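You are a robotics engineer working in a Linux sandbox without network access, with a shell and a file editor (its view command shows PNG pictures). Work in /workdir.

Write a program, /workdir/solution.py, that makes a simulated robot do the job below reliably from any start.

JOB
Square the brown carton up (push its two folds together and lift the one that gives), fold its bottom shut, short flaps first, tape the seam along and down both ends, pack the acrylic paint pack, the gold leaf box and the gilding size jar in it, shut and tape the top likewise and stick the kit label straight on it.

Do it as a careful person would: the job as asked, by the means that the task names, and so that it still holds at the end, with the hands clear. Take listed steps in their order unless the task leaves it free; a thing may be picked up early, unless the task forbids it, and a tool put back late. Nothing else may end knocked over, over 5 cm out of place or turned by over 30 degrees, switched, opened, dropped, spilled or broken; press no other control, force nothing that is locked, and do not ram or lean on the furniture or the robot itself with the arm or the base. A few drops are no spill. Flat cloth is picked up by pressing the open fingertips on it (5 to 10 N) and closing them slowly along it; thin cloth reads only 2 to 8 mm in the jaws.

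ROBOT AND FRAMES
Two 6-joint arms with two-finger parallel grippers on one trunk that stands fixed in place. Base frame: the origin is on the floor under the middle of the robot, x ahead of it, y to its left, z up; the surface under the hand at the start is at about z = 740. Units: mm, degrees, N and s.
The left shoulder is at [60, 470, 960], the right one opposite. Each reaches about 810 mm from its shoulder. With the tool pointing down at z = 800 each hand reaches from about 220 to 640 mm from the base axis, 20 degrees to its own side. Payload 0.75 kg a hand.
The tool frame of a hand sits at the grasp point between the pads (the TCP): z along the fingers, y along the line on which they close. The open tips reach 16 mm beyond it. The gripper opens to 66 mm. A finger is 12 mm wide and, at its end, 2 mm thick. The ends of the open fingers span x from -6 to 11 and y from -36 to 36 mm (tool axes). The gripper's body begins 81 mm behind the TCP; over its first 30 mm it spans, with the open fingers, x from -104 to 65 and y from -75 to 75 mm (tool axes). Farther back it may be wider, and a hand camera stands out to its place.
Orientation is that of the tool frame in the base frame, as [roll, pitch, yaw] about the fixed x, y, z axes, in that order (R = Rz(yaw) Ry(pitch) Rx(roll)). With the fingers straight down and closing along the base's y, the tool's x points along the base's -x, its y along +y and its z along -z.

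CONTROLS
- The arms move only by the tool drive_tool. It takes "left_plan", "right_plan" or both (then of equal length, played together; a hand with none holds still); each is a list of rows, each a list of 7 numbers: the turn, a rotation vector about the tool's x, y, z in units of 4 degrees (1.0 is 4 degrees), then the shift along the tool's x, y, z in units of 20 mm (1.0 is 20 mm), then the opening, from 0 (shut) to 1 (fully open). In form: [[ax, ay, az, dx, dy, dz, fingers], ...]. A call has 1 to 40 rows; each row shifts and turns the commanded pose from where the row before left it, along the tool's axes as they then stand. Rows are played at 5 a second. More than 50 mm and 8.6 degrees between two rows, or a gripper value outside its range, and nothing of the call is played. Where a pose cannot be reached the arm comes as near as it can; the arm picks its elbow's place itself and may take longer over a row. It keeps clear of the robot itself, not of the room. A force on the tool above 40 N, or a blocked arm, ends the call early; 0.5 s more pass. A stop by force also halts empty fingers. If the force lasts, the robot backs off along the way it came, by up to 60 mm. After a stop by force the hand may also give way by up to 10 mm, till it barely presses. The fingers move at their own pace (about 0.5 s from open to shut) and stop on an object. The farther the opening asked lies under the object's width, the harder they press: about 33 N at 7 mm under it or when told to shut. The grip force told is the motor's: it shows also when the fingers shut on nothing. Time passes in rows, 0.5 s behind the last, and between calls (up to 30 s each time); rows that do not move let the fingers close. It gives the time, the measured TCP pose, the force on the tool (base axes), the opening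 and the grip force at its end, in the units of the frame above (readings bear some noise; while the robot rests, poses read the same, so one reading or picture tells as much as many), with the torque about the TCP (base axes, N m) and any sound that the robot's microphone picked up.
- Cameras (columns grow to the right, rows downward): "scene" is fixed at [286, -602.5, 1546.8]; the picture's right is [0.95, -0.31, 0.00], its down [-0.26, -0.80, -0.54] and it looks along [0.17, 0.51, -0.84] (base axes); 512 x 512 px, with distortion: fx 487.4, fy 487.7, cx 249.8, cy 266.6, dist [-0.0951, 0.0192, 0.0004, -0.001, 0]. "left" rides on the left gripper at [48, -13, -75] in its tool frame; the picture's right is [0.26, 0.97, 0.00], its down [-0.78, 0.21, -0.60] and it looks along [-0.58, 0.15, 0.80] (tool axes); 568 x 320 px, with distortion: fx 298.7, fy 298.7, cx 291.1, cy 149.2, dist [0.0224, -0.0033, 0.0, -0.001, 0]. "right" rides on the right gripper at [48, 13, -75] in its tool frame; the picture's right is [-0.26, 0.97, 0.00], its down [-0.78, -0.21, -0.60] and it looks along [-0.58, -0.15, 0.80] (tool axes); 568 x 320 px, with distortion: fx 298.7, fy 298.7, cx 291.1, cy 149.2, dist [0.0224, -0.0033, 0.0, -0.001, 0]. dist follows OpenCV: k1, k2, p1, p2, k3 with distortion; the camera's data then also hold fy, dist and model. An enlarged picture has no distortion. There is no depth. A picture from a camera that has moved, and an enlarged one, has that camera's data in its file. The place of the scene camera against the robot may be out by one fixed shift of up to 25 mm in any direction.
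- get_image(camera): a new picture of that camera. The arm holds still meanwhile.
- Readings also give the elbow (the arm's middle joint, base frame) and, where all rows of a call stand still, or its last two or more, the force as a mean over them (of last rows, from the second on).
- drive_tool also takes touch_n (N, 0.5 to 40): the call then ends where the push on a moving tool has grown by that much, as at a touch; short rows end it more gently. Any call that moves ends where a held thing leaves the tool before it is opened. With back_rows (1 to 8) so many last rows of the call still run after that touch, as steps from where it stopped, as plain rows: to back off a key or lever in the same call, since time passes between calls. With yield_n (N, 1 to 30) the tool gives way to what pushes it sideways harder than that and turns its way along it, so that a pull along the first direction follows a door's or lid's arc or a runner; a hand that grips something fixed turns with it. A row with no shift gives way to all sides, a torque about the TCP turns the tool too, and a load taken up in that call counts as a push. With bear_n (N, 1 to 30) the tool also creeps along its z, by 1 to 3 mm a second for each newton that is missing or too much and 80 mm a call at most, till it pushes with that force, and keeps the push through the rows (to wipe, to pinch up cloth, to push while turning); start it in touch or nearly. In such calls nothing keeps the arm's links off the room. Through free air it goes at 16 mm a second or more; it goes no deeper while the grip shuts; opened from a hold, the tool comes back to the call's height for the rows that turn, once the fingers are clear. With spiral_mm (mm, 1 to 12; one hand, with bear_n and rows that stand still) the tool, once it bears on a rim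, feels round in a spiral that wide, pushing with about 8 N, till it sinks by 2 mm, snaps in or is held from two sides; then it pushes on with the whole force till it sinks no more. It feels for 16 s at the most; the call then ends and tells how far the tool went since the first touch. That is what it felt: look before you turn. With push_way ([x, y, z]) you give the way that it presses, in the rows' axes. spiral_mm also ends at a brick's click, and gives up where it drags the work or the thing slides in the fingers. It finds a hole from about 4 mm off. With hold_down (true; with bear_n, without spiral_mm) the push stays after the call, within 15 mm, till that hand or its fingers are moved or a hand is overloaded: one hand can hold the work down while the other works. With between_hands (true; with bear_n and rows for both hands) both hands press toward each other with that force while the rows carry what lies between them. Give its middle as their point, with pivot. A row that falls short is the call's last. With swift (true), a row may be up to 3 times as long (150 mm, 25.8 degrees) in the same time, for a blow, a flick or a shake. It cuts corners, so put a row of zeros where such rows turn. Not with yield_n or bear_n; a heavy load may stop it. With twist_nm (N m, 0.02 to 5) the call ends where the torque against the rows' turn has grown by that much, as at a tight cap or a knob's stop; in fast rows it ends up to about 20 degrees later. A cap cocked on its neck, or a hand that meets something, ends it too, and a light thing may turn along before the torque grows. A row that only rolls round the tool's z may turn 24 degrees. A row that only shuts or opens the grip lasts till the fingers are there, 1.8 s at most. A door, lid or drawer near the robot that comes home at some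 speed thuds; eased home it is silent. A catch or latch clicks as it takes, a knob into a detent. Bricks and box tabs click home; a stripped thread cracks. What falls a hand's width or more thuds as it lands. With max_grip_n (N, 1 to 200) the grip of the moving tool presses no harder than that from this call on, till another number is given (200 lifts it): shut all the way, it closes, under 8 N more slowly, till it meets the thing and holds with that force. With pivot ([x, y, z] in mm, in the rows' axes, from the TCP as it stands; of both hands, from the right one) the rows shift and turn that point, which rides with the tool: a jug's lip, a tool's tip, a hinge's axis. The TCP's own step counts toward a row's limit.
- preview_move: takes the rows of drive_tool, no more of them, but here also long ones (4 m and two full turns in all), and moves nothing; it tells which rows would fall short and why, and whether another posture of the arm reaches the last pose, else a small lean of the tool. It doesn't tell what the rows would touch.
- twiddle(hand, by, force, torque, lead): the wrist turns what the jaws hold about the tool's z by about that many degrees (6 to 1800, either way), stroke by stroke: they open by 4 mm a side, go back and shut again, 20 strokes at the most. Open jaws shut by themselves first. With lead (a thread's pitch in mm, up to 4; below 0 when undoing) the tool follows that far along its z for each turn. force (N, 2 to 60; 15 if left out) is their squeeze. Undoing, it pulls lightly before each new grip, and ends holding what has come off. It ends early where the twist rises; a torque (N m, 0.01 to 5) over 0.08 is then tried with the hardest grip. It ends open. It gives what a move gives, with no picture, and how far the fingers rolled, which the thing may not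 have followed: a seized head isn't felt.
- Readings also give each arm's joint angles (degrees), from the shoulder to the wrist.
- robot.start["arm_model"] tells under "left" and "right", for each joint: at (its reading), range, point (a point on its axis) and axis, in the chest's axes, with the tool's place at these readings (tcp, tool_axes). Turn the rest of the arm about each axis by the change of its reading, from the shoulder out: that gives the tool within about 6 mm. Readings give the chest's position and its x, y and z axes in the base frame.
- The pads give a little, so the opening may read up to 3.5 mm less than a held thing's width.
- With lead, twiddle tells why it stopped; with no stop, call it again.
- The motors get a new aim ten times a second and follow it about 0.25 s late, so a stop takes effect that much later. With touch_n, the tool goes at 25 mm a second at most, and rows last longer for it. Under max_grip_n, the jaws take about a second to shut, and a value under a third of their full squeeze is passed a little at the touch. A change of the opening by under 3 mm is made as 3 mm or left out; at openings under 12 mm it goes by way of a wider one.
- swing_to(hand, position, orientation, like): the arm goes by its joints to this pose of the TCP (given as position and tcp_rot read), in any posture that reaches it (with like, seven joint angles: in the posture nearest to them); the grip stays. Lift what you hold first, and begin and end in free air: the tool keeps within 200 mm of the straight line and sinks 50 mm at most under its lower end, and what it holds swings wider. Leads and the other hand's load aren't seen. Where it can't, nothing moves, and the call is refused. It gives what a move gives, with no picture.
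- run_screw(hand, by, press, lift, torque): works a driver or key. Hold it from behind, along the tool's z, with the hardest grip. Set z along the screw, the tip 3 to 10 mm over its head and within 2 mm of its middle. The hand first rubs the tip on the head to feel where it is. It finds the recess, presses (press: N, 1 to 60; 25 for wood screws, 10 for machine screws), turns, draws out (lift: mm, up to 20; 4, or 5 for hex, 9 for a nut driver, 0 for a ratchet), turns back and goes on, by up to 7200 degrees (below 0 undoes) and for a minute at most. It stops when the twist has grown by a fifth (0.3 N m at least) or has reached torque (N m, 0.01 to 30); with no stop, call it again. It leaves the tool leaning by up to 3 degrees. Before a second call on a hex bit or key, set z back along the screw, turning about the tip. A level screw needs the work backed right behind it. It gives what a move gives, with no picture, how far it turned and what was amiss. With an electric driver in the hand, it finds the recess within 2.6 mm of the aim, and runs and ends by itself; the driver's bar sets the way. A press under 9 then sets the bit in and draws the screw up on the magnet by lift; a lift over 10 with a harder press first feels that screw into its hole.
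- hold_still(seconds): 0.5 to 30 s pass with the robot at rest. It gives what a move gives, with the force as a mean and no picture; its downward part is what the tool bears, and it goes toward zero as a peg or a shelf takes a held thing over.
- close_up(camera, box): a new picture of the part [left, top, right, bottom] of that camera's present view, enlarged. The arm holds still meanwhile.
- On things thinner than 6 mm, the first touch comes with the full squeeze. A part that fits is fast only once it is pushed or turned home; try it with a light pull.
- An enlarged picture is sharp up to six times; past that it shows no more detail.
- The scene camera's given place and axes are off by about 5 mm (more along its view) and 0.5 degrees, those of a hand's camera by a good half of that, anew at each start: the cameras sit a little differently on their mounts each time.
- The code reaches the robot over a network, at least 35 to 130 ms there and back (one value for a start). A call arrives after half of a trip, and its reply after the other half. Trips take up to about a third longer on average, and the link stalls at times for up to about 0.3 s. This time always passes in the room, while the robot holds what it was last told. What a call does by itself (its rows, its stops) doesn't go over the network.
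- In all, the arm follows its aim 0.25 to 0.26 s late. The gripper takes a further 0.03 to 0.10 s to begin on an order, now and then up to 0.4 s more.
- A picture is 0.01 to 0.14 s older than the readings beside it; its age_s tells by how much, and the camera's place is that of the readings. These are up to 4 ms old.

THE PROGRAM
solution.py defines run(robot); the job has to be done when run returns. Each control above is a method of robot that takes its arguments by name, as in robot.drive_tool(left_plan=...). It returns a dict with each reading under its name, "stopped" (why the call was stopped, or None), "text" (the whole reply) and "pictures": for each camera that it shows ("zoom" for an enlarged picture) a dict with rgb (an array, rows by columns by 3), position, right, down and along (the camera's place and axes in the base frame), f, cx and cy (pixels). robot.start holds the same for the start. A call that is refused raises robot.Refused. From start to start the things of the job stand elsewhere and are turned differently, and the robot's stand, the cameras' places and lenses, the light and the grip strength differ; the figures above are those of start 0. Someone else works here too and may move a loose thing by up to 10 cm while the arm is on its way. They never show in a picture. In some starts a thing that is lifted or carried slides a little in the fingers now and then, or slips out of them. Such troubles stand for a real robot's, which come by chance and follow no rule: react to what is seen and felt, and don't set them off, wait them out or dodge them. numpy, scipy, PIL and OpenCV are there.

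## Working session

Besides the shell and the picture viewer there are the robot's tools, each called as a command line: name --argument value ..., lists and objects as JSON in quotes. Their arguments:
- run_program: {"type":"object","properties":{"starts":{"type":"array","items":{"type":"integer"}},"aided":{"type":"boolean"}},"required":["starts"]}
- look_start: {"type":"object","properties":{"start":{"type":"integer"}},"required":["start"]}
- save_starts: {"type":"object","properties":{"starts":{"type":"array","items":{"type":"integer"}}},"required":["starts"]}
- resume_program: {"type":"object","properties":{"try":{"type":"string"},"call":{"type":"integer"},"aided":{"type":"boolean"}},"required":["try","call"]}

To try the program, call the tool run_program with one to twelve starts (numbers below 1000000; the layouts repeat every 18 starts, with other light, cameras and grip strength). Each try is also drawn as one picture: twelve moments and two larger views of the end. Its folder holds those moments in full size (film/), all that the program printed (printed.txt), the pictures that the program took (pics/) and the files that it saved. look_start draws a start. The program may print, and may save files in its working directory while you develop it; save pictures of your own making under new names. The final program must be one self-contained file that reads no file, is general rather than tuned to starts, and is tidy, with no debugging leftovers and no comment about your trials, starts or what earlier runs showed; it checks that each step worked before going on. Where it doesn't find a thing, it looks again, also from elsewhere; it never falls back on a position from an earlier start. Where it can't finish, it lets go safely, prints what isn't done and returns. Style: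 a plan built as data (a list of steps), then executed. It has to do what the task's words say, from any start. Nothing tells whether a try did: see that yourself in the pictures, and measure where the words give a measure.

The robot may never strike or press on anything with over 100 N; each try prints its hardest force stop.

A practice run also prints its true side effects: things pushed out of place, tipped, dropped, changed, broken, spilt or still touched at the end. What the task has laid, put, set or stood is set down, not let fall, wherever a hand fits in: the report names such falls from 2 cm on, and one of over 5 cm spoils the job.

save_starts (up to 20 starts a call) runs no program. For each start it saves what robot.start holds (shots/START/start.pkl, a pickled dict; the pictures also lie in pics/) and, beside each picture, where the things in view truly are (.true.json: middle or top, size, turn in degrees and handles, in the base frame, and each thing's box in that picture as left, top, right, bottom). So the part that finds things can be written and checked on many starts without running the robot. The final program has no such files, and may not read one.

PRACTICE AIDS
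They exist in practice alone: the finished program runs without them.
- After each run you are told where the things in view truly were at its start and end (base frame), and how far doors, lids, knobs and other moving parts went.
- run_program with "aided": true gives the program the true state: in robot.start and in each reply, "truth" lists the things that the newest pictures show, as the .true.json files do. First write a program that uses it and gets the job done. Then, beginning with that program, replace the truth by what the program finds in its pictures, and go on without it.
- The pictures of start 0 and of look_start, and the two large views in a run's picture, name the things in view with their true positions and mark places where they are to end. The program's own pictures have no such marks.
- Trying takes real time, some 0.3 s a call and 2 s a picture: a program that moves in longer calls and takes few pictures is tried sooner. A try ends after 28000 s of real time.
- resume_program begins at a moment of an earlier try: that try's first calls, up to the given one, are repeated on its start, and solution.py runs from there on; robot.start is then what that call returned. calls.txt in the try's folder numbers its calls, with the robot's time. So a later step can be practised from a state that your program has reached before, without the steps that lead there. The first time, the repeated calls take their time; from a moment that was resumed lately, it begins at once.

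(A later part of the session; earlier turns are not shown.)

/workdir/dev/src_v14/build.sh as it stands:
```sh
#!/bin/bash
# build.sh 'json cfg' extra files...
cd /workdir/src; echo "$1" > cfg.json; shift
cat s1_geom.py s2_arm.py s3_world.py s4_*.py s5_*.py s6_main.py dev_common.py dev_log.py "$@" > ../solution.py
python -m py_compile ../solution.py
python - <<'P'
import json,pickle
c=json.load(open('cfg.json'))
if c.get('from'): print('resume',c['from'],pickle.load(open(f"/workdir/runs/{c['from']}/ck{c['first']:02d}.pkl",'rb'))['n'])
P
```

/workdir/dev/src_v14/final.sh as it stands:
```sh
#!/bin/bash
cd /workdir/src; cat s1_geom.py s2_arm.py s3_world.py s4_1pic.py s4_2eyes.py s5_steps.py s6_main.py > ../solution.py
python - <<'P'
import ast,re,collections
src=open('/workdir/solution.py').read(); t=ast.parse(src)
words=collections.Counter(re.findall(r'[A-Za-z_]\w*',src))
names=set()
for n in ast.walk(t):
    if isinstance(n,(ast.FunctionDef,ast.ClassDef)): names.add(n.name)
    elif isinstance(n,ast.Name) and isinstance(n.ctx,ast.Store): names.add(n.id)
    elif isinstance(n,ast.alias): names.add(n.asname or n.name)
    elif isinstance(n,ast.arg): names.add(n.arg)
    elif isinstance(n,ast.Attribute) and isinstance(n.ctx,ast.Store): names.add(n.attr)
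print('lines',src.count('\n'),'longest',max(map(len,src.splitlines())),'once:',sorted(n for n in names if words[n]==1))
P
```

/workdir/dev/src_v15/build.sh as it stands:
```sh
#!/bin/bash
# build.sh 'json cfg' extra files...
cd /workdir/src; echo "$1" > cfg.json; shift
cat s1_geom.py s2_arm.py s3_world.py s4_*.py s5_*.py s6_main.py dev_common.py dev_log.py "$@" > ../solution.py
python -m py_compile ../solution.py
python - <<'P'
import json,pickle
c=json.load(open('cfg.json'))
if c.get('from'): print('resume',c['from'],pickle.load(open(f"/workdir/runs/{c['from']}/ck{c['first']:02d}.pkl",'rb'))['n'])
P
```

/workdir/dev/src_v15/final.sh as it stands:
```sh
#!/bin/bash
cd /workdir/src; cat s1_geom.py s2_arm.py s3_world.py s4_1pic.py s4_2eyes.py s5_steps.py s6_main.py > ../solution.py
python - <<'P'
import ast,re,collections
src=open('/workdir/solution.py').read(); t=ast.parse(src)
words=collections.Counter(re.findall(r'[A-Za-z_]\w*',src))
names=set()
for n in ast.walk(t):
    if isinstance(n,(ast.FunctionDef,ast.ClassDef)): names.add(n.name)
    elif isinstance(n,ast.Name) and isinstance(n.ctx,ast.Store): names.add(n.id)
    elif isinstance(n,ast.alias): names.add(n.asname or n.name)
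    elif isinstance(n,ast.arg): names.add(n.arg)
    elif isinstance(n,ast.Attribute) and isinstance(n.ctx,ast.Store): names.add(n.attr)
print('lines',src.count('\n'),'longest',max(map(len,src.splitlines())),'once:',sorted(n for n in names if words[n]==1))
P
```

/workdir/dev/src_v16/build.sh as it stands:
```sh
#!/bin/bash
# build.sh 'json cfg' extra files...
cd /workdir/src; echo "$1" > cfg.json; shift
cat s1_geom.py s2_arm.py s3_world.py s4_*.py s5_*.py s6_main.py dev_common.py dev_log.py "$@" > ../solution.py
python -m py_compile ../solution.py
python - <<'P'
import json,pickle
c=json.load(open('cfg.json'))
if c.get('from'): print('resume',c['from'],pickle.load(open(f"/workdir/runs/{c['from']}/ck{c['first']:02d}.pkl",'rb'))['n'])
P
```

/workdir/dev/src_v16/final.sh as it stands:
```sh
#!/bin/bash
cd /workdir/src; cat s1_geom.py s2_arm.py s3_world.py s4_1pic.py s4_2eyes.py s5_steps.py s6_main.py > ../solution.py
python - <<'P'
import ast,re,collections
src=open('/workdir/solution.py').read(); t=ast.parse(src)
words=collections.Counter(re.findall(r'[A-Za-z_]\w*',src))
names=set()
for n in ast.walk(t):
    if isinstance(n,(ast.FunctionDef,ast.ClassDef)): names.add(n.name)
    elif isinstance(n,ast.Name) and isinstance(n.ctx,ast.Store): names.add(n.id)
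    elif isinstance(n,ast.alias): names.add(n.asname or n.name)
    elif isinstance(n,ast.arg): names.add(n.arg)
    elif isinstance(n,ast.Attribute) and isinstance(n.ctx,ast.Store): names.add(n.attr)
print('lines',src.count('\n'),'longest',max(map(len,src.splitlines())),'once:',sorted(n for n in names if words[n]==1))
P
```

```bash
cd /workdir/src; ./final.sh; cp ../solution.py ../dev/final_v5.py; mkdir -p ../dev/src_v17; cp s*.py dev_*.py ../dev/src_v17/; ./build.sh '{"rec":1,"setbacks":12}'; df -h /workdir | tail -1
```

```text
lines 3100 longest 118 once: ['__getitem__']
/dev/vda        252G   40G   42G  49% /
```

run_program --starts '[4050,4051,4052,4053,4054,4055,4056,4057,4058,4059,4060,4061]'

```text
start 4050: the program ran to its end; ended at 1728 s after 923 calls; force stops 0; side effects: none; picture: runs/134_start4050/film.png
truly, at the start (base frame, mm): brown carton middle [408.0, -153.0, 742.0], turned -72.0 degrees; acrylic paint pack middle [326.0, 235.0, 754.0], turned -7.0 degrees; brown carton inside top [366.0, -167.0, 818.0], turned -72.0 degrees; gold leaf box middle [314.0, 109.0, 756.0], turned 82.0 degrees; gilding size jar middle [406.0, 82.0, 760.0], turned -163.0 degrees; kit label middle [539.0, 113.0, 815.0], turned -102.0 degrees; brown carton left bottom flap middle [318.0, -151.0, 748.0], turned to 0.0 degrees (shut 90.0, open 0.0); brown carton front bottom flap middle [324.0, -181.0, 742.0], turned to 0.0 degrees (shut 90.0, open 0.0); brown carton left wall middle [399.0, -125.0, 748.0], turned to 2.0 degrees (shut 90.0, open 0.0); brown carton left top flap middle [480.0, -98.0, 748.0], turned to 0.0 degrees (shut 90.0, open 0.0); brown carton front top flap middle [493.0, -126.0, 742.0], turned to 0.0 degrees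 (shut 90.0, open 0.0); brown carton back bottom flap middle [370.0, -323.0, 751.0], turned to 0.0 degrees (shut 90.0, open 0.0); brown carton back wall middle [455.0, -296.0, 751.0], turned to 178.0 degrees (shut 90.0, open 0.0); label feeder middle [564.0, 108.0, 777.0], turned -102.0 degrees; brown carton right bottom flap middle [383.0, -351.0, 744.0], turned to -0.0 degrees (shut 90.0, open 0.0); brown carton back top flap middle [539.0, -268.0, 751.0], turned to 0.0 degrees (shut 90.0, open 0.0)
truly, at the end (base frame, mm): brown carton middle [433.0, -117.0, 792.0], turned -57.0 degrees; kit label middle [340.0, -182.0, 846.0], turned -147.0 degrees; red tape gun middle [474.0, -550.0, 769.0], turned 35.0 degrees
truly, parts that move: brown carton left bottom flap turns from 90 (shut) to 0 (open) degrees: 0 at the start, 0 to 122.7 on the way, 89.7 at the end; brown carton front bottom flap turns from 90 (shut) to 0 (open) degrees: 0 at the start, 0 to 90.3 on the way, 90 at the end; brown carton left wall turns from 90 (shut) to 0 (open) degrees: 2 at the start, 2 to 133.7 on the way, 88.1 at the end; brown carton left top flap turns from 90 (shut) to 0 (open) degrees: 0 at the start, -62.2 to 115.7 on the way, 89.9 at the end; brown carton front top flap turns from 90 (shut) to 0 (open) degrees: 0 at the start, -64.2 to 90.3 on the way, 90.2 at the end; brown carton back bottom flap turns from 90 (shut) to 0 (open) degrees: 0 at the start, -1.3 to 90.3 on the way, 90 at the end; brown carton back wall turns from 90 (shut) to 0 (open) degrees: 178 at the start, 46.3 to 178 on the way, 91.9 at the end; brown carton right bottom flap turns from 90 (shut) to 0 (open) degrees: -0 at the start, -0 to 128.3 on the way, 89.7 at the end
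Setback at 'fold the long bottom flaps': no room or reach to fold the long flaps
Setback at 'fold the long bottom flaps': no room or reach to fold the long flaps
Setback at 'stand it bottom up': it has not worked

start 4051: the program ran to its end; ended at 1542 s after 785 calls; force stops 0; side effects: none; picture: runs/134_start4051/film.png
truly, at the start (base frame, mm): acrylic paint pack middle [425.0, 234.0, 754.0], turned 60.0 degrees; brown carton inside top [492.0, -138.0, 818.0], turned -95.0 degrees; gold leaf box middle [480.0, 84.0, 756.0], turned 150.0 degrees; gilding size jar middle [600.0, 207.0, 760.0], turned 169.0 degrees; kit label middle [646.0, 70.0, 815.0], turned -104.0 degrees; brown carton back bottom flap middle [434.0, -283.0, 751.0], turned to 0.0 degrees (shut 90.0, open 0.0); brown carton right bottom flap middle [435.0, -313.0, 744.0], turned to -0.0 degrees (shut 90.0, open 0.0); brown carton front bottom flap middle [448.0, -134.0, 742.0], turned to 0.0 degrees (shut 90.0, open 0.0); brown carton left bottom flap middle [455.0, -104.0, 748.0], turned to 0.0 degrees (shut 90.0, open 0.0); brown carton back wall middle [523.0, -291.0, 751.0], turned to 178.0 degrees (shut 90.0, open 0.0); brown carton right wall middle [520.0, -322.0, 744.0], turned to 2.0 degrees (shut 90.0, open 0.0); brown carton left wall middle [540.0, -112.0, 748.0], turned to 2.0 degrees (shut 90.0, open 0.0); brown carton back top flap middle [611.0, -300.0, 751.0], turned to 0.0 degrees (shut 90.0, open 0.0); brown carton right top flap middle [604.0, -329.0, 744.0], turned to -0.0 degrees (shut 90.0, open 0.0); brown carton front top flap middle [625.0, -151.0, 742.0], turned to 0.0 degrees (shut 90.0, open 0.0); brown carton left top flap middle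 [624.0, -120.0, 748.0], turned to 0.0 degrees (shut 90.0, open 0.0)
truly, at the end (base frame, mm): brown carton middle [453.0, -118.0, 792.0], turned -58.0 degrees; kit label middle [369.0, -176.0, 845.0], turned -147.0 degrees; red tape gun middle [554.0, -504.0, 769.0], turned 37.0 degrees; brown carton right top flap middle [425.0, -221.0, 839.0], turned to 89.9 degrees (shut 90.0, open 0.0); brown carton right wall middle [447.0, -252.0, 792.0], turned to 87.4 degrees (shut 90.0, open 0.0); brown carton back top flap middle [359.0, -185.0, 843.0], turned to 90.2 degrees (shut 90.0, open 0.0); brown carton back wall middle [327.0, -205.0, 792.0], turned to 92.6 degrees (shut 90.0, open 0.0)
truly, parts that move: brown carton back bottom flap turns from 90 (shut) to 0 (open) degrees: 0 at the start, 0 to 90.3 on the way, 90 at the end; brown carton right bottom flap turns from 90 (shut) to 0 (open) degrees: -0 at the start, -0 to 124.4 on the way, 89.7 at the end; brown carton front bottom flap turns from 90 (shut) to 0 (open) degrees: 0 at the start, 0 to 90.3 on the way, 90 at the end; brown carton left bottom flap turns from 90 (shut) to 0 (open) degrees: 0 at the start, 0 to 120.4 on the way, 89.7 at the end; brown carton back wall turns from 90 (shut) to 0 (open) degrees: 178 at the start, 47.6 to 178 on the way, 92.6 at the end; brown carton right wall turns from 90 (shut) to 0 (open) degrees: 2 at the start, 2 to 132.4 on the way, 87.4 at the end; brown carton left wall turns from 90 (shut) to 0 (open) degrees: 2 at the start, 2 to 132.4 on the way, 87.4 at the end; brown carton back top flap turns from 90 (shut) to 0 (open) degrees: 0 at the start, -62.9 to 90.3 on the way, 90.2 at the end

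start 4052: the program ran to its end; ended at 2231 s after 1280 calls; force stops 1, the hardest at 40 N; side effects: none; picture: runs/134_start4052/film.png
truly, at the start (base frame, mm): brown carton middle [363.0, -90.0, 742.0], turned -73.0 degrees; acrylic paint pack middle [340.0, 203.0, 754.0], turned -18.0 degrees; brown carton inside top [320.0, -102.0, 818.0], turned -73.0 degrees; gold leaf box middle [315.0, 95.0, 756.0], turned 180.0 degrees; gilding size jar middle [337.0, 315.0, 760.0], turned -67.0 degrees; kit label middle [470.0, 132.0, 815.0], turned -104.0 degrees; label feeder middle [495.0, 126.0, 777.0], turned -104.0 degrees; brown carton left bottom flap middle [273.0, -85.0, 748.0], turned to 0.0 degrees (shut 90.0, open 0.0); brown carton front bottom flap middle [278.0, -115.0, 742.0], turned to 0.0 degrees (shut 90.0, open 0.0); brown carton left wall middle [355.0, -61.0, 748.0], turned to 2.0 degrees (shut 90.0, open 0.0); brown carton left top flap middle [436.0, -37.0, 748.0], turned to 0.0 degrees (shut 90.0, open 0.0); brown carton back bottom flap middle [321.0, -259.0, 751.0], turned to 0.0 degrees (shut 90.0, open 0.0); brown carton front top flap middle [448.0, -64.0, 742.0], turned to 0.0 degrees (shut 90.0, open 0.0); brown carton back wall middle [406.0, -233.0, 751.0], turned to 178.0 degrees (shut 90.0, open 0.0); brown carton right bottom flap middle [333.0, -286.0, 744.0], turned to -0.0 degrees (shut 90.0, open 0.0); brown carton right wall middle [415.0, -262.0, 744.0], turned to 2.0 degrees (shut 90.0, open 0.0)
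truly, at the end (base frame, mm): brown carton middle [425.0, -108.0, 792.0], turned -57.0 degrees; kit label middle [336.0, -171.0, 845.0], turned -147.0 degrees; brown carton right top flap middle [398.0, -211.0, 839.0], turned to 89.9 degrees (shut 90.0, open 0.0); red tape gun middle [467.0, -430.0, 769.0], turned 27.0 degrees; brown carton right wall middle [420.0, -242.0, 792.0], turned to 87.9 degrees (shut 90.0, open 0.0); brown carton back top flap middle [331.0, -175.0, 843.0], turned to 90.2 degrees (shut 90.0, open 0.0); brown carton front top flap middle [393.0, -129.0, 843.0], turned to 90.2 degrees (shut 90.0, open 0.0); brown carton back wall middle [299.0, -196.0, 792.0], turned to 92.1 degrees (shut 90.0, open 0.0); brown carton left top flap middle [326.0, -94.0, 839.0], turned to 89.9 degrees (shut 90.0, open 0.0)
truly, parts that move: brown carton left bottom flap turns from 90 (shut) to 0 (open) degrees: 0 at the start, 0 to 118.8 on the way, 89.7 at the end; brown carton front bottom flap turns from 90 (shut) to 0 (open) degrees: 0 at the start, 0 to 90.3 on the way, 90 at the end; brown carton left wall turns from 90 (shut) to 0 (open) degrees: 2 at the start, 2 to 133.8 on the way, 87.9 at the end; brown carton left top flap turns from 90 (shut) to 0 (open) degrees: 0 at the start, -61.5 to 120 on the way, 89.9 at the end; brown carton back bottom flap turns from 90 (shut) to 0 (open) degrees: 0 at the start, 0 to 90.3 on the way, 90 at the end; brown carton front top flap turns from 90 (shut) to 0 (open) degrees: 0 at the start, -59.4 to 90.3 on the way, 90.2 at the end; brown carton back wall turns from 90 (shut) to 0 (open) degrees: 178 at the start, 46.2 to 178 on the way, 92.1 at the end; brown carton right bottom flap turns from 90 (shut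) to 0 (open) degrees: -0 at the start, -0 to 126.1 on the way, 89.7 at the end
Setback at 'push its folds together and lift the one that gives': the carton does not stay in one place
Setback at 'push its folds together and lift the one that gives': the carton does not stay in one place
Setback at 'push its folds together and lift the one that gives': a move was stopped: stopped in row 9 (left hand): the force on the tool passed its limit at 40 N (the readings are from after the stop); the commanded pose is now the measured one
Setback at 'push its folds together and lift the one that gives': the carton does not stay in one place
Setback at 'push its folds together and lift the one that gives': the carton does not stay in one place

start 4053: the program ran to its end; ended at 1716 s after 801 calls; force stops 0; side effects: none; picture: runs/134_start4053/film.png
truly, at the start (base frame, mm): brown carton middle [368.0, -118.0, 742.0], turned -62.0 degrees; acrylic paint pack middle [390.0, 236.0, 754.0], turned -79.0 degrees; brown carton inside top [329.0, -139.0, 818.0], turned -62.0 degrees; gold leaf box middle [362.0, 87.0, 756.0], turned -61.0 degrees; gilding size jar middle [454.0, 45.0, 760.0], turned 97.0 degrees; kit label middle [533.0, 109.0, 815.0], turned -88.0 degrees; brown carton left top flap middle [428.0, -51.0, 748.0], turned to 0.0 degrees (shut 90.0, open 0.0); label feeder middle [559.0, 110.0, 777.0], turned -88.0 degrees; brown carton left bottom flap middle [279.0, -132.0, 748.0], turned to 0.0 degrees (shut 90.0, open 0.0); brown carton left wall middle [354.0, -92.0, 748.0], turned to 2.0 degrees (shut 90.0, open 0.0); brown carton front bottom flap middle [290.0, -160.0, 742.0], turned to 0.0 degrees (shut 90.0, open 0.0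); brown carton front top flap middle [446.0, -76.0, 742.0], turned to 0.0 degrees (shut 90.0, open 0.0); brown carton back bottom flap middle [361.0, -292.0, 751.0], turned to 0.0 degrees (shut 90.0, open 0.0); brown carton back wall middle [439.0, -250.0, 751.0], turned to 178.0 degrees (shut 90.0, open 0.0); brown carton right bottom flap middle [379.0, -317.0, 744.0], turned to -0.0 degrees (shut 90.0, open 0.0); brown carton right wall middle [454.0, -277.0, 744.0], turned to 2.0 degrees (shut 90.0, open 0.0)
truly, at the end (base frame, mm): brown carton middle [429.0, -121.0, 792.0], turned -57.0 degrees; kit label middle [338.0, -183.0, 845.0], turned -148.0 degrees
truly, parts that move: brown carton left top flap turns from 90 (shut) to 0 (open) degrees: 0 at the start, -61.7 to 121.7 on the way, 89.9 at the end; brown carton left bottom flap turns from 90 (shut) to 0 (open) degrees: 0 at the start, 0 to 121.7 on the way, 89.7 at the end; brown carton left wall turns from 90 (shut) to 0 (open) degrees: 2 at the start, 2 to 133.4 on the way, 87.6 at the end; brown carton front bottom flap turns from 90 (shut) to 0 (open) degrees: 0 at the start, -0.4 to 90.3 on the way, 90 at the end; brown carton front top flap turns from 90 (shut) to 0 (open) degrees: 0 at the start, -65.2 to 90.3 on the way, 90.2 at the end; brown carton back bottom flap turns from 90 (shut) to 0 (open) degrees: 0 at the start, 0 to 90.3 on the way, 90 at the end; brown carton back wall turns from 90 (shut) to 0 (open) degrees: 178 at the start, 46.6 to 178 on the way, 92.4 at the end; brown carton right bottom flap turns from 90 (shut) to 0 (open) degrees: -0 at the start, -0 to 125.9 on the way, 89.7 at the end

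start 4054: the program ran to its end; ended at 1592 s after 774 calls; force stops 0; side effects: none; picture: runs/134_start4054/film.png
truly, at the start (base frame, mm): brown carton middle [474.0, -163.0, 742.0], turned -94.0 degrees; acrylic paint pack middle [449.0, 241.0, 754.0], turned -100.0 degrees; brown carton inside top [430.0, -160.0, 818.0], turned -94.0 degrees; gold leaf box middle [330.0, 33.0, 756.0], turned 97.0 degrees; gilding size jar middle [418.0, 95.0, 760.0], turned 103.0 degrees; kit label middle [555.0, 90.0, 815.0], turned -90.0 degrees; brown carton left bottom flap middle [391.0, -127.0, 748.0], turned to 0.0 degrees (shut 90.0, open 0.0); brown carton front bottom flap middle [385.0, -157.0, 742.0], turned to 0.0 degrees (shut 90.0, open 0.0); brown carton left wall middle [476.0, -133.0, 748.0], turned to 2.0 degrees (shut 90.0, open 0.0); brown carton back bottom flap middle [375.0, -306.0, 751.0], turned to 0.0 degrees (shut 90.0, open 0.0); brown carton back wall middle [464.0, -312.0, 751.0], turned to 178.0 degrees (shut 90.0, open 0.0); brown carton right bottom flap middle [377.0, -337.0, 744.0], turned to -0.0 degrees (shut 90.0, open 0.0); brown carton right wall middle [462.0, -342.0, 744.0], turned to 2.0 degrees (shut 90.0, open 0.0); brown carton left top flap middle [561.0, -138.0, 748.0], turned to 0.0 degrees (shut 90.0, open 0.0); brown carton front top flap middle [563.0, -168.0, 742.0], turned to 0.0 degrees (shut 90.0, open 0.0); label feeder middle [581.0, 90.0, 777.0], turned -90.0 degrees
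truly, at the end (base frame, mm): brown carton middle [422.0, -115.0, 792.0], turned -57.0 degrees; kit label middle [339.0, -175.0, 845.0], turned -146.0 degrees
truly, parts that move: brown carton left bottom flap turns from 90 (shut) to 0 (open) degrees: 0 at the start, 0 to 120.2 on the way, 89.7 at the end; brown carton front bottom flap turns from 90 (shut) to 0 (open) degrees: 0 at the start, -1 to 90.3 on the way, 90 at the end; brown carton left wall turns from 90 (shut) to 0 (open) degrees: 2 at the start, 2 to 131.9 on the way, 87.5 at the end; brown carton back bottom flap turns from 90 (shut) to 0 (open) degrees: 0 at the start, 0 to 90.3 on the way, 90 at the end; brown carton back wall turns from 90 (shut) to 0 (open) degrees: 178 at the start, 48.1 to 178 on the way, 92.5 at the end; brown carton right bottom flap turns from 90 (shut) to 0 (open) degrees: -0 at the start, -0 to 127 on the way, 89.7 at the end; brown carton right wall turns from 90 (shut) to 0 (open) degrees: 2 at the start, 2 to 131.9 on the way, 87.5 at the end; brown carton left top flap turns from 90 (shut) to 0 (open) degrees: 0 at the start, -62.8 to 118.8 on the way, 89.9 at the end

start 4055: the program ran to its end; ended at 1630 s after 758 calls; force stops 0; side effects: none; picture: runs/134_start4055/film.png
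truly, at the start (base frame, mm): brown carton middle [427.0, -45.0, 742.0], turned -103.0 degrees; acrylic paint pack middle [480.0, 208.0, 754.0], turned 167.0 degrees; brown carton inside top [384.0, -35.0, 818.0], turned -103.0 degrees; gold leaf box middle [347.0, 184.0, 756.0], turned 24.0 degrees; gilding size jar middle [326.0, 301.0, 760.0], turned 150.0 degrees; kit label middle [601.0, 156.0, 815.0], turned -96.0 degrees; brown carton back bottom flap middle [307.0, -170.0, 751.0], turned to 0.0 degrees (shut 90.0, open 0.0); brown carton front bottom flap middle [341.0, -24.0, 742.0], turned to 0.0 degrees (shut 90.0, open 0.0); brown carton left bottom flap middle [352.0, 4.0, 748.0], turned to 0.0 degrees (shut 90.0, open 0.0); brown carton back wall middle [393.0, -191.0, 751.0], turned to 178.0 degrees (shut 90.0, open 0.0); brown carton right bottom flap middle [303.0, -201.0, 744.0], turned to -0.0 degrees (shut 90.0, open 0.0); brown carton left wall middle [434.0, -16.0, 748.0], turned to 2.0 degrees (shut 90.0, open 0.0); brown carton right wall middle [386.0, -220.0, 744.0], turned to 2.0 degrees (shut 90.0, open 0.0); brown carton back top flap middle [479.0, -211.0, 751.0], turned to 0.0 degrees (shut 90.0, open 0.0); brown carton front top flap middle [514.0, -65.0, 742.0], turned to 0.0 degrees (shut 90.0, open 0.0); brown carton left top flap middle [517.0, -35.0, 748.0], turned to 0.0 degrees (shut 90.0, open 0.0)
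truly, at the end (base frame, mm): brown carton middle [434.0, -121.0, 792.0], turned -57.0 degrees; kit label middle [348.0, -183.0, 845.0], turned -147.0 degrees; brown carton right top flap middle [408.0, -224.0, 839.0], turned to 89.9 degrees (shut 90.0, open 0.0); brown carton back top flap middle [340.0, -189.0, 843.0], turned to 90.2 degrees (shut 90.0, open 0.0); brown carton right wall middle [430.0, -255.0, 792.0], turned to 87.5 degrees (shut 90.0, open 0.0); red tape gun middle [529.0, -389.0, 769.0], turned 23.0 degrees; brown carton front top flap middle [402.0, -142.0, 843.0], turned to 90.2 degrees (shut 90.0, open 0.0); brown carton back wall middle [309.0, -210.0, 792.0], turned to 92.5 degrees (shut 90.0, open 0.0); brown carton left top flap middle [335.0, -107.0, 839.0], turned to 89.9 degrees (shut 90.0, open 0.0)
truly, parts that move: brown carton back bottom flap turns from 90 (shut) to 0 (open) degrees: 0 at the start, 0 to 90.3 on the way, 90 at the end; brown carton front bottom flap turns from 90 (shut) to 0 (open) degrees: 0 at the start, 0 to 90.3 on the way, 90 at the end; brown carton left bottom flap turns from 90 (shut) to 0 (open) degrees: 0 at the start, 0 to 121.3 on the way, 89.7 at the end; brown carton back wall turns from 90 (shut) to 0 (open) degrees: 178 at the start, 46.3 to 178 on the way, 92.5 at the end; brown carton right bottom flap turns from 90 (shut) to 0 (open) degrees: -0 at the start, -0 to 125.4 on the way, 89.7 at the end; brown carton left wall turns from 90 (shut) to 0 (open) degrees: 2 at the start, 2 to 133.7 on the way, 87.5 at the end; brown carton right wall turns from 90 (shut) to 0 (open) degrees: 2 at the start, 2 to 133.7 on the way, 87.5 at the end; brown carton back top flap turns from 90 (shut) to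 0 (open) degrees: 0 at the start, -63.7 to 90.3 on the way, 90.2 at the end

start 4056: the program ran to its end; ended at 1438 s after 727 calls; force stops 0; side effects: none; picture: runs/134_start4056/film.png
truly, at the start (base frame, mm): brown carton middle [460.0, -75.0, 742.0], turned -90.0 degrees; acrylic paint pack middle [429.0, 318.0, 754.0], turned 0.0 degrees; brown carton inside top [415.0, -75.0, 818.0], turned -90.0 degrees; gold leaf box middle [557.0, 266.0, 756.0], turned -24.0 degrees; gilding size jar middle [459.0, 165.0, 760.0], turned -56.0 degrees; kit label middle [555.0, 140.0, 815.0], turned -90.0 degrees; brown carton front bottom flap middle [371.0, -75.0, 742.0], turned to 0.0 degrees (shut 90.0, open 0.0); brown carton left bottom flap middle [375.0, -45.0, 748.0], turned to 0.0 degrees (shut 90.0, open 0.0); brown carton back bottom flap middle [371.0, -225.0, 751.0], turned to 0.0 degrees (shut 90.0, open 0.0); brown carton left wall middle [460.0, -45.0, 748.0], turned to 2.0 degrees (shut 90.0, open 0.0); brown carton back wall middle [460.0, -225.0, 751.0], turned to 178.0 degrees (shut 90.0, open 0.0); label feeder middle [581.0, 140.0, 777.0], turned -90.0 degrees; brown carton left top flap middle [545.0, -45.0, 748.0], turned to 0.0 degrees (shut 90.0, open 0.0); brown carton front top flap middle [549.0, -75.0, 742.0], turned to 0.0 degrees (shut 90.0, open 0.0); brown carton back top flap middle [549.0, -225.0, 751.0], turned to 0.0 degrees (shut 90.0, open 0.0); red tape gun middle [474.0, -466.0, 769.0], turned 10.0 degrees
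truly, at the end (base frame, mm): brown carton middle [428.0, -120.0, 792.0], turned -58.0 degrees; kit label middle [337.0, -182.0, 845.0], turned -148.0 degrees; brown carton right top flap middle [400.0, -223.0, 839.0], turned to 89.9 degrees (shut 90.0, open 0.0); brown carton back top flap middle [334.0, -187.0, 843.0], turned to 90.2 degrees (shut 90.0, open 0.0); brown carton right wall middle [422.0, -254.0, 792.0], turned to 87.6 degrees (shut 90.0, open 0.0); red tape gun middle [482.0, -461.0, 769.0], turned 18.0 degrees; brown carton front top flap middle [396.0, -141.0, 843.0], turned to 90.2 degrees (shut 90.0, open 0.0); brown carton back wall middle [301.0, -207.0, 792.0], turned to 92.4 degrees (shut 90.0, open 0.0); brown carton left top flap middle [329.0, -105.0, 839.0], turned to 89.9 degrees (shut 90.0, open 0.0)
truly, parts that move: brown carton front bottom flap turns from 90 (shut) to 0 (open) degrees: 0 at the start, 0 to 90.3 on the way, 90 at the end; brown carton left bottom flap turns from 90 (shut) to 0 (open) degrees: 0 at the start, 0 to 120.7 on the way, 89.7 at the end; brown carton back bottom flap turns from 90 (shut) to 0 (open) degrees: 0 at the start, -1.1 to 90.3 on the way, 90 at the end; brown carton left wall turns from 90 (shut) to 0 (open) degrees: 2 at the start, 2 to 133.4 on the way, 87.6 at the end; brown carton back wall turns from 90 (shut) to 0 (open) degrees: 178 at the start, 46.6 to 178 on the way, 92.4 at the end; brown carton left top flap turns from 90 (shut) to 0 (open) degrees: 0 at the start, -63.4 to 119.8 on the way, 89.9 at the end; brown carton front top flap turns from 90 (shut) to 0 (open) degrees: 0 at the start, -63.6 to 90.3 on the way, 90.2 at the end; brown carton back top flap turns from 90 (shut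) to 0 (open) degrees: 0 at the start, -64.6 to 90.3 on the way, 90.2 at the end

start 4057: the program ran to its end; ended at 1734 s after 843 calls; force stops 0; side effects: none; picture: runs/134_start4057/film.png
truly, at the start (base frame, mm): brown carton middle [522.0, -16.0, 742.0], turned -97.0 degrees; acrylic paint pack middle [398.0, 305.0, 754.0], turned -95.0 degrees; brown carton inside top [478.0, -11.0, 818.0], turned -97.0 degrees; gold leaf box middle [350.0, 167.0, 756.0], turned -64.0 degrees; gilding size jar middle [547.0, 320.0, 760.0], turned -120.0 degrees; kit label middle [585.0, 182.0, 815.0], turned -67.0 degrees; label feeder middle [609.0, 193.0, 777.0], turned -67.0 degrees; brown carton back bottom flap middle [415.0, -154.0, 751.0], turned to 0.0 degrees (shut 90.0, open 0.0); brown carton front bottom flap middle [434.0, -5.0, 742.0], turned to 0.0 degrees (shut 90.0, open 0.0); brown carton left bottom flap middle [441.0, 24.0, 748.0], turned to 0.0 degrees (shut 90.0, open 0.0); brown carton right bottom flap middle [415.0, -184.0, 744.0], turned to -0.0 degrees (shut 90.0, open 0.0); brown carton back wall middle [503.0, -165.0, 751.0], turned to 178.0 degrees (shut 90.0, open 0.0); brown carton left wall middle [526.0, 14.0, 748.0], turned to 2.0 degrees (shut 90.0, open 0.0); brown carton right wall middle [499.0, -195.0, 744.0], turned to 2.0 degrees (shut 90.0, open 0.0)
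truly, at the end (base frame, mm): brown carton middle [431.0, -115.0, 792.0], turned -57.0 degrees; kit label middle [349.0, -176.0, 845.0], turned -147.0 degrees
truly, parts that move: brown carton back bottom flap turns from 90 (shut) to 0 (open) degrees: 0 at the start, 0 to 90.3 on the way, 90 at the end; brown carton front bottom flap turns from 90 (shut) to 0 (open) degrees: 0 at the start, -0.1 to 90.3 on the way, 90 at the end; brown carton left bottom flap turns from 90 (shut) to 0 (open) degrees: 0 at the start, 0 to 122.9 on the way, 89.7 at the end; brown carton right bottom flap turns from 90 (shut) to 0 (open) degrees: -0 at the start, -0 to 127.8 on the way, 89.7 at the end; brown carton back wall turns from 90 (shut) to 0 (open) degrees: 178 at the start, 46.8 to 178 on the way, 92.2 at the end; brown carton left wall turns from 90 (shut) to 0 (open) degrees: 2 at the start, 2 to 133.2 on the way, 87.8 at the end; brown carton right wall turns from 90 (shut) to 0 (open) degrees: 2 at the start, 2 to 133.2 on the way, 87.8 at the end; brown carton left top flap turns from 90 (shut) to 0 (open) degrees: 0 at the start, -60.9 to 121.9 on the way, 89.9 at the end
Setback at 'tape the top': a move was stopped: stopped in row 6 (right hand): the held thing left the tool; the commanded pose is now the measured one
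Setback at 'have the tape gun in its place': no room or reach to lay the tape gun flat
Setback at 'have the tape gun in its place': no room or reach to lay the tape gun flat

start 4058: the program ran to its end; ended at 1711 s after 886 calls; force stops 0; side effects: none; picture: runs/134_start4058/film.png
truly, at the start (base frame, mm): brown carton middle [460.0, -75.0, 742.0], turned -90.0 degrees; acrylic paint pack middle [429.0, 278.0, 754.0], turned -23.0 degrees; brown carton inside top [415.0, -75.0, 818.0], turned -90.0 degrees; gold leaf box middle [326.0, 116.0, 756.0], turned -108.0 degrees; gilding size jar middle [459.0, 153.0, 760.0], turned -18.0 degrees; kit label middle [555.0, 140.0, 815.0], turned -90.0 degrees; brown carton back bottom flap middle [371.0, -225.0, 751.0], turned to 0.0 degrees (shut 90.0, open 0.0); brown carton front bottom flap middle [371.0, -75.0, 742.0], turned to 0.0 degrees (shut 90.0, open 0.0); brown carton left bottom flap middle [375.0, -45.0, 748.0], turned to 0.0 degrees (shut 90.0, open 0.0); brown carton right bottom flap middle [375.0, -255.0, 744.0], turned to -0.0 degrees (shut 90.0, open 0.0); brown carton back wall middle [460.0, -225.0, 751.0], turned to 178.0 degrees (shut 90.0, open 0.0); brown carton left wall middle [460.0, -45.0, 748.0], turned to 2.0 degrees (shut 90.0, open 0.0); brown carton right wall middle [460.0, -255.0, 744.0], turned to 2.0 degrees (shut 90.0, open 0.0); brown carton back top flap middle [549.0, -225.0, 751.0], turned to 0.0 degrees (shut 90.0, open 0.0); brown carton left top flap middle [545.0, -45.0, 748.0], turned to 0.0 degrees (shut 90.0, open 0.0); brown carton front top flap middle [549.0, -75.0, 742.0], turned to 0.0 degrees (shut 90.0, open 0.0)
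truly, at the end (base frame, mm): brown carton middle [436.0, -118.0, 792.0], turned -59.0 degrees; kit label middle [344.0, -178.0, 845.0], turned -148.0 degrees; red tape gun middle [485.0, -468.0, 769.0], turned 17.0 degrees
truly, parts that move: brown carton back bottom flap turns from 90 (shut) to 0 (open) degrees: 0 at the start, 0 to 90.3 on the way, 90 at the end; brown carton front bottom flap turns from 90 (shut) to 0 (open) degrees: 0 at the start, 0 to 90.3 on the way, 90 at the end; brown carton left bottom flap turns from 90 (shut) to 0 (open) degrees: 0 at the start, 0 to 122.6 on the way, 89.7 at the end; brown carton right bottom flap turns from 90 (shut) to 0 (open) degrees: -0 at the start, -0 to 125 on the way, 89.7 at the end; brown carton back wall turns from 90 (shut) to 0 (open) degrees: 178 at the start, 47.5 to 178 on the way, 92.3 at the end; brown carton left wall turns from 90 (shut) to 0 (open) degrees: 2 at the start, 2 to 132.5 on the way, 87.7 at the end; brown carton right wall turns from 90 (shut) to 0 (open) degrees: 2 at the start, 2 to 132.5 on the way, 87.7 at the end; brown carton back top flap turns from 90 (shut) to 0 (open) degrees: 0 at the start, -66.6 to 90.3 on the way, 90.2 at the end
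Setback at 'tape the top': it has not worked

start 4059: the program ran to its end; ended at 1575 s after 831 calls; force stops 0; side effects: none; picture: runs/134_start4059/film.png
truly, at the start (base frame, mm): brown carton middle [480.0, -207.0, 742.0], turned -94.0 degrees; acrylic paint pack middle [413.0, 233.0, 754.0], turned 4.0 degrees; brown carton inside top [435.0, -204.0, 818.0], turned -94.0 degrees; gold leaf box middle [355.0, -13.0, 756.0], turned -67.0 degrees; gilding size jar middle [448.0, 4.0, 760.0], turned 25.0 degrees; kit label middle [587.0, 25.0, 815.0], turned -59.0 degrees; brown carton front bottom flap middle [391.0, -200.0, 742.0], turned to 0.0 degrees (shut 90.0, open 0.0); brown carton left bottom flap middle [397.0, -170.0, 748.0], turned to 0.0 degrees (shut 90.0, open 0.0); brown carton back bottom flap middle [380.0, -350.0, 751.0], turned to 0.0 degrees (shut 90.0, open 0.0); brown carton left wall middle [482.0, -177.0, 748.0], turned to 2.0 degrees (shut 90.0, open 0.0); brown carton back wall middle [468.0, -356.0, 751.0], turned to 178.0 degrees (shut 90.0, open 0.0); brown carton front top flap middle [568.0, -214.0, 742.0], turned to 0.0 degrees (shut 90.0, open 0.0); brown carton left top flap middle [567.0, -184.0, 748.0], turned to 0.0 degrees (shut 90.0, open 0.0); brown carton back top flap middle [557.0, -363.0, 751.0], turned to 0.0 degrees (shut 90.0, open 0.0); red tape gun middle [490.0, -589.0, 769.0], turned -10.0 degrees; label feeder middle [609.0, 38.0, 777.0], turned -59.0 degrees
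truly, at the end (base frame, mm): brown carton middle [451.0, -136.0, 792.0], turned -55.0 degrees; kit label middle [366.0, -203.0, 845.0], turned -145.0 degrees; brown carton right top flap middle [428.0, -239.0, 839.0], turned to 89.9 degrees (shut 90.0, open 0.0); brown carton back top flap middle [360.0, -206.0, 843.0], turned to 90.2 degrees (shut 90.0, open 0.0); brown carton right wall middle [451.0, -270.0, 792.0], turned to 88.1 degrees (shut 90.0, open 0.0); brown carton front top flap middle [420.0, -158.0, 843.0], turned to 90.2 degrees (shut 90.0, open 0.0); brown carton back wall middle [328.0, -228.0, 792.0], turned to 91.9 degrees (shut 90.0, open 0.0); brown carton left top flap middle [351.0, -125.0, 839.0], turned to 89.9 degrees (shut 90.0, open 0.0); red tape gun middle [493.0, -586.0, 769.0], turned 1.0 degrees
truly, parts that move: brown carton front bottom flap turns from 90 (shut) to 0 (open) degrees: 0 at the start, -0.1 to 90.3 on the way, 90 at the end; brown carton left bottom flap turns from 90 (shut) to 0 (open) degrees: 0 at the start, 0 to 122.5 on the way, 89.7 at the end; brown carton back bottom flap turns from 90 (shut) to 0 (open) degrees: 0 at the start, -1.3 to 90.3 on the way, 90 at the end; brown carton left wall turns from 90 (shut) to 0 (open) degrees: 2 at the start, 2 to 134.5 on the way, 88.1 at the end; brown carton back wall turns from 90 (shut) to 0 (open) degrees: 178 at the start, 45.5 to 178 on the way, 91.9 at the end; brown carton front top flap turns from 90 (shut) to 0 (open) degrees: 0 at the start, -61 to 90.3 on the way, 90.2 at the end; brown carton left top flap turns from 90 (shut) to 0 (open) degrees: 0 at the start, -60.3 to 116.5 on the way, 89.9 at the end; brown carton back top flap turns from 90 (shut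) to 0 (open) degrees: 0 at the start, -61.5 to 90.3 on the way, 90.2 at the end
Setback at 'tape the bottom': a move was stopped: stopped in row 14 (right hand): the held thing left the tool; the commanded pose is now the measured one

start 4060: the program ran to its end; ended at 1577 s after 775 calls; force stops 0; side effects: none; picture: runs/134_start4060/film.png
truly, at the start (base frame, mm): acrylic paint pack middle [420.0, 303.0, 754.0], turned -58.0 degrees; brown carton inside top [463.0, -51.0, 818.0], turned -128.0 degrees; gold leaf box middle [338.0, 129.0, 756.0], turned 168.0 degrees; gilding size jar middle [313.0, 271.0, 760.0], turned -34.0 degrees; kit label middle [565.0, 180.0, 815.0], turned -90.0 degrees; brown carton back bottom flap middle [335.0, -141.0, 751.0], turned to 0.0 degrees (shut 90.0, open 0.0); brown carton front bottom flap middle [428.0, -24.0, 742.0], turned to 0.0 degrees (shut 90.0, open 0.0); brown carton back wall middle [405.0, -196.0, 751.0], turned to 178.0 degrees (shut 90.0, open 0.0); brown carton left bottom flap middle [450.0, -2.0, 748.0], turned to 0.0 degrees (shut 90.0, open 0.0); brown carton left wall middle [517.0, -55.0, 748.0], turned to 2.0 degrees (shut 90.0, open 0.0); brown carton back top flap middle [475.0, -251.0, 751.0], turned to 0.0 degrees (shut 90.0, open 0.0); brown carton front top flap middle [568.0, -134.0, 742.0], turned to 0.0 degrees (shut 90.0, open 0.0); brown carton left top flap middle [583.0, -108.0, 748.0], turned to 0.0 degrees (shut 90.0, open 0.0); label feeder middle [591.0, 180.0, 777.0], turned -90.0 degrees
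truly, at the end (base frame, mm): brown carton middle [431.0, -115.0, 792.0], turned -58.0 degrees; kit label middle [343.0, -177.0, 845.0], turned -147.0 degrees; brown carton right top flap middle [403.0, -217.0, 839.0], turned to 89.9 degrees (shut 90.0, open 0.0); brown carton back top flap middle [337.0, -182.0, 843.0], turned to 90.2 degrees (shut 90.0, open 0.0); brown carton right wall middle [425.0, -249.0, 792.0], turned to 87.5 degrees (shut 90.0, open 0.0); red tape gun middle [490.0, -470.0, 769.0], turned 28.0 degrees; brown carton front top flap middle [398.0, -135.0, 843.0], turned to 90.2 degrees (shut 90.0, open 0.0); brown carton back wall middle [304.0, -202.0, 792.0], turned to 92.5 degrees (shut 90.0, open 0.0); brown carton left top flap middle [332.0, -100.0, 839.0], turned to 89.9 degrees (shut 90.0, open 0.0)
truly, parts that move: brown carton back bottom flap turns from 90 (shut) to 0 (open) degrees: 0 at the start, 0 to 90.3 on the way, 90 at the end; brown carton front bottom flap turns from 90 (shut) to 0 (open) degrees: 0 at the start, -0.1 to 90.3 on the way, 90 at the end; brown carton back wall turns from 90 (shut) to 0 (open) degrees: 178 at the start, 48 to 178 on the way, 92.5 at the end; brown carton left bottom flap turns from 90 (shut) to 0 (open) degrees: 0 at the start, 0 to 120.1 on the way, 89.7 at the end; brown carton left wall turns from 90 (shut) to 0 (open) degrees: 2 at the start, 2 to 132 on the way, 87.5 at the end; brown carton back top flap turns from 90 (shut) to 0 (open) degrees: 0 at the start, -63.3 to 90.3 on the way, 90.2 at the end; brown carton front top flap turns from 90 (shut) to 0 (open) degrees: 0 at the start, -60.2 to 90.3 on the way, 90.2 at the end; brown carton left top flap turns from 90 (shut)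 to 0 (open) degrees: 0 at the start, -62.2 to 118.5 on the way, 89.9 at the end

start 4061: the program ran to its end; ended at 1702 s after 863 calls; force stops 0; side effects: none; picture: runs/134_start4061/film.png
truly, at the start (base frame, mm): acrylic paint pack middle [376.0, 101.0, 754.0], turned -70.0 degrees; brown carton inside top [478.0, -212.0, 818.0], turned -88.0 degrees; gold leaf box middle [324.0, -68.0, 756.0], turned 129.0 degrees; gilding size jar middle [542.0, 107.0, 760.0], turned 46.0 degrees; kit label middle [544.0, -12.0, 815.0], turned -89.0 degrees; brown carton back bottom flap middle [438.0, -363.0, 751.0], turned to 0.0 degrees (shut 90.0, open 0.0); brown carton right bottom flap middle [443.0, -393.0, 744.0], turned to -0.0 degrees (shut 90.0, open 0.0); brown carton back wall middle [527.0, -360.0, 751.0], turned to 178.0 degrees (shut 90.0, open 0.0); brown carton right wall middle [528.0, -390.0, 744.0], turned to 2.0 degrees (shut 90.0, open 0.0); brown carton front bottom flap middle [433.0, -213.0, 742.0], turned to 0.0 degrees (shut 90.0, open 0.0); brown carton left bottom flap middle [436.0, -183.0, 748.0], turned to 0.0 degrees (shut 90.0, open 0.0); brown carton back top flap middle [615.0, -357.0, 751.0], turned to 0.0 degrees (shut 90.0, open 0.0); brown carton right top flap middle [612.0, -388.0, 744.0], turned to -0.0 degrees (shut 90.0, open 0.0); brown carton left wall middle [521.0, -180.0, 748.0], turned to 2.0 degrees (shut 90.0, open 0.0); brown carton front top flap middle [611.0, -208.0, 742.0], turned to 0.0 degrees (shut 90.0, open 0.0); brown carton left top flap middle [606.0, -178.0, 748.0], turned to 0.0 degrees (shut 90.0, open 0.0)
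truly, at the end (base frame, mm): brown carton middle [431.0, -116.0, 792.0], turned -56.0 degrees; kit label middle [342.0, -177.0, 845.0], turned -147.0 degrees; brown carton right top flap middle [405.0, -219.0, 839.0], turned to 90.0 degrees (shut 90.0, open 0.0); brown carton back top flap middle [338.0, -185.0, 843.0], turned to 90.2 degrees (shut 90.0, open 0.0); brown carton right wall middle [427.0, -250.0, 792.0], turned to 87.6 degrees (shut 90.0, open 0.0); brown carton front top flap middle [399.0, -137.0, 843.0], turned to 90.3 degrees (shut 90.0, open 0.0); brown carton back wall middle [306.0, -206.0, 792.0], turned to 92.4 degrees (shut 90.0, open 0.0); brown carton left top flap middle [332.0, -103.0, 839.0], turned to 90.0 degrees (shut 90.0, open 0.0); red tape gun middle [431.0, -645.0, 769.0], turned -6.0 degrees
truly, parts that move: brown carton back bottom flap turns from 90 (shut) to 0 (open) degrees: 0 at the start, 0 to 90.3 on the way, 90 at the end; brown carton right bottom flap turns from 90 (shut) to 0 (open) degrees: -0 at the start, -0 to 128 on the way, 89.7 at the end; brown carton back wall turns from 90 (shut) to 0 (open) degrees: 178 at the start, 45.8 to 178 on the way, 92.4 at the end; brown carton right wall turns from 90 (shut) to 0 (open) degrees: 2 at the start, 2 to 134.2 on the way, 87.6 at the end; brown carton front bottom flap turns from 90 (shut) to 0 (open) degrees: 0 at the start, -0.5 to 90.3 on the way, 90 at the end; brown carton left bottom flap turns from 90 (shut) to 0 (open) degrees: 0 at the start, 0 to 125.4 on the way, 89.7 at the end; brown carton back top flap turns from 90 (shut) to 0 (open) degrees: 0 at the start, -69 to 90.3 on the way, 90.2 at the end; brown carton right top flap turns from 90 (shut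) to 0 (open) degrees: -0 at the start, -63.8 to 129.6 on the way, 90 at the end
```

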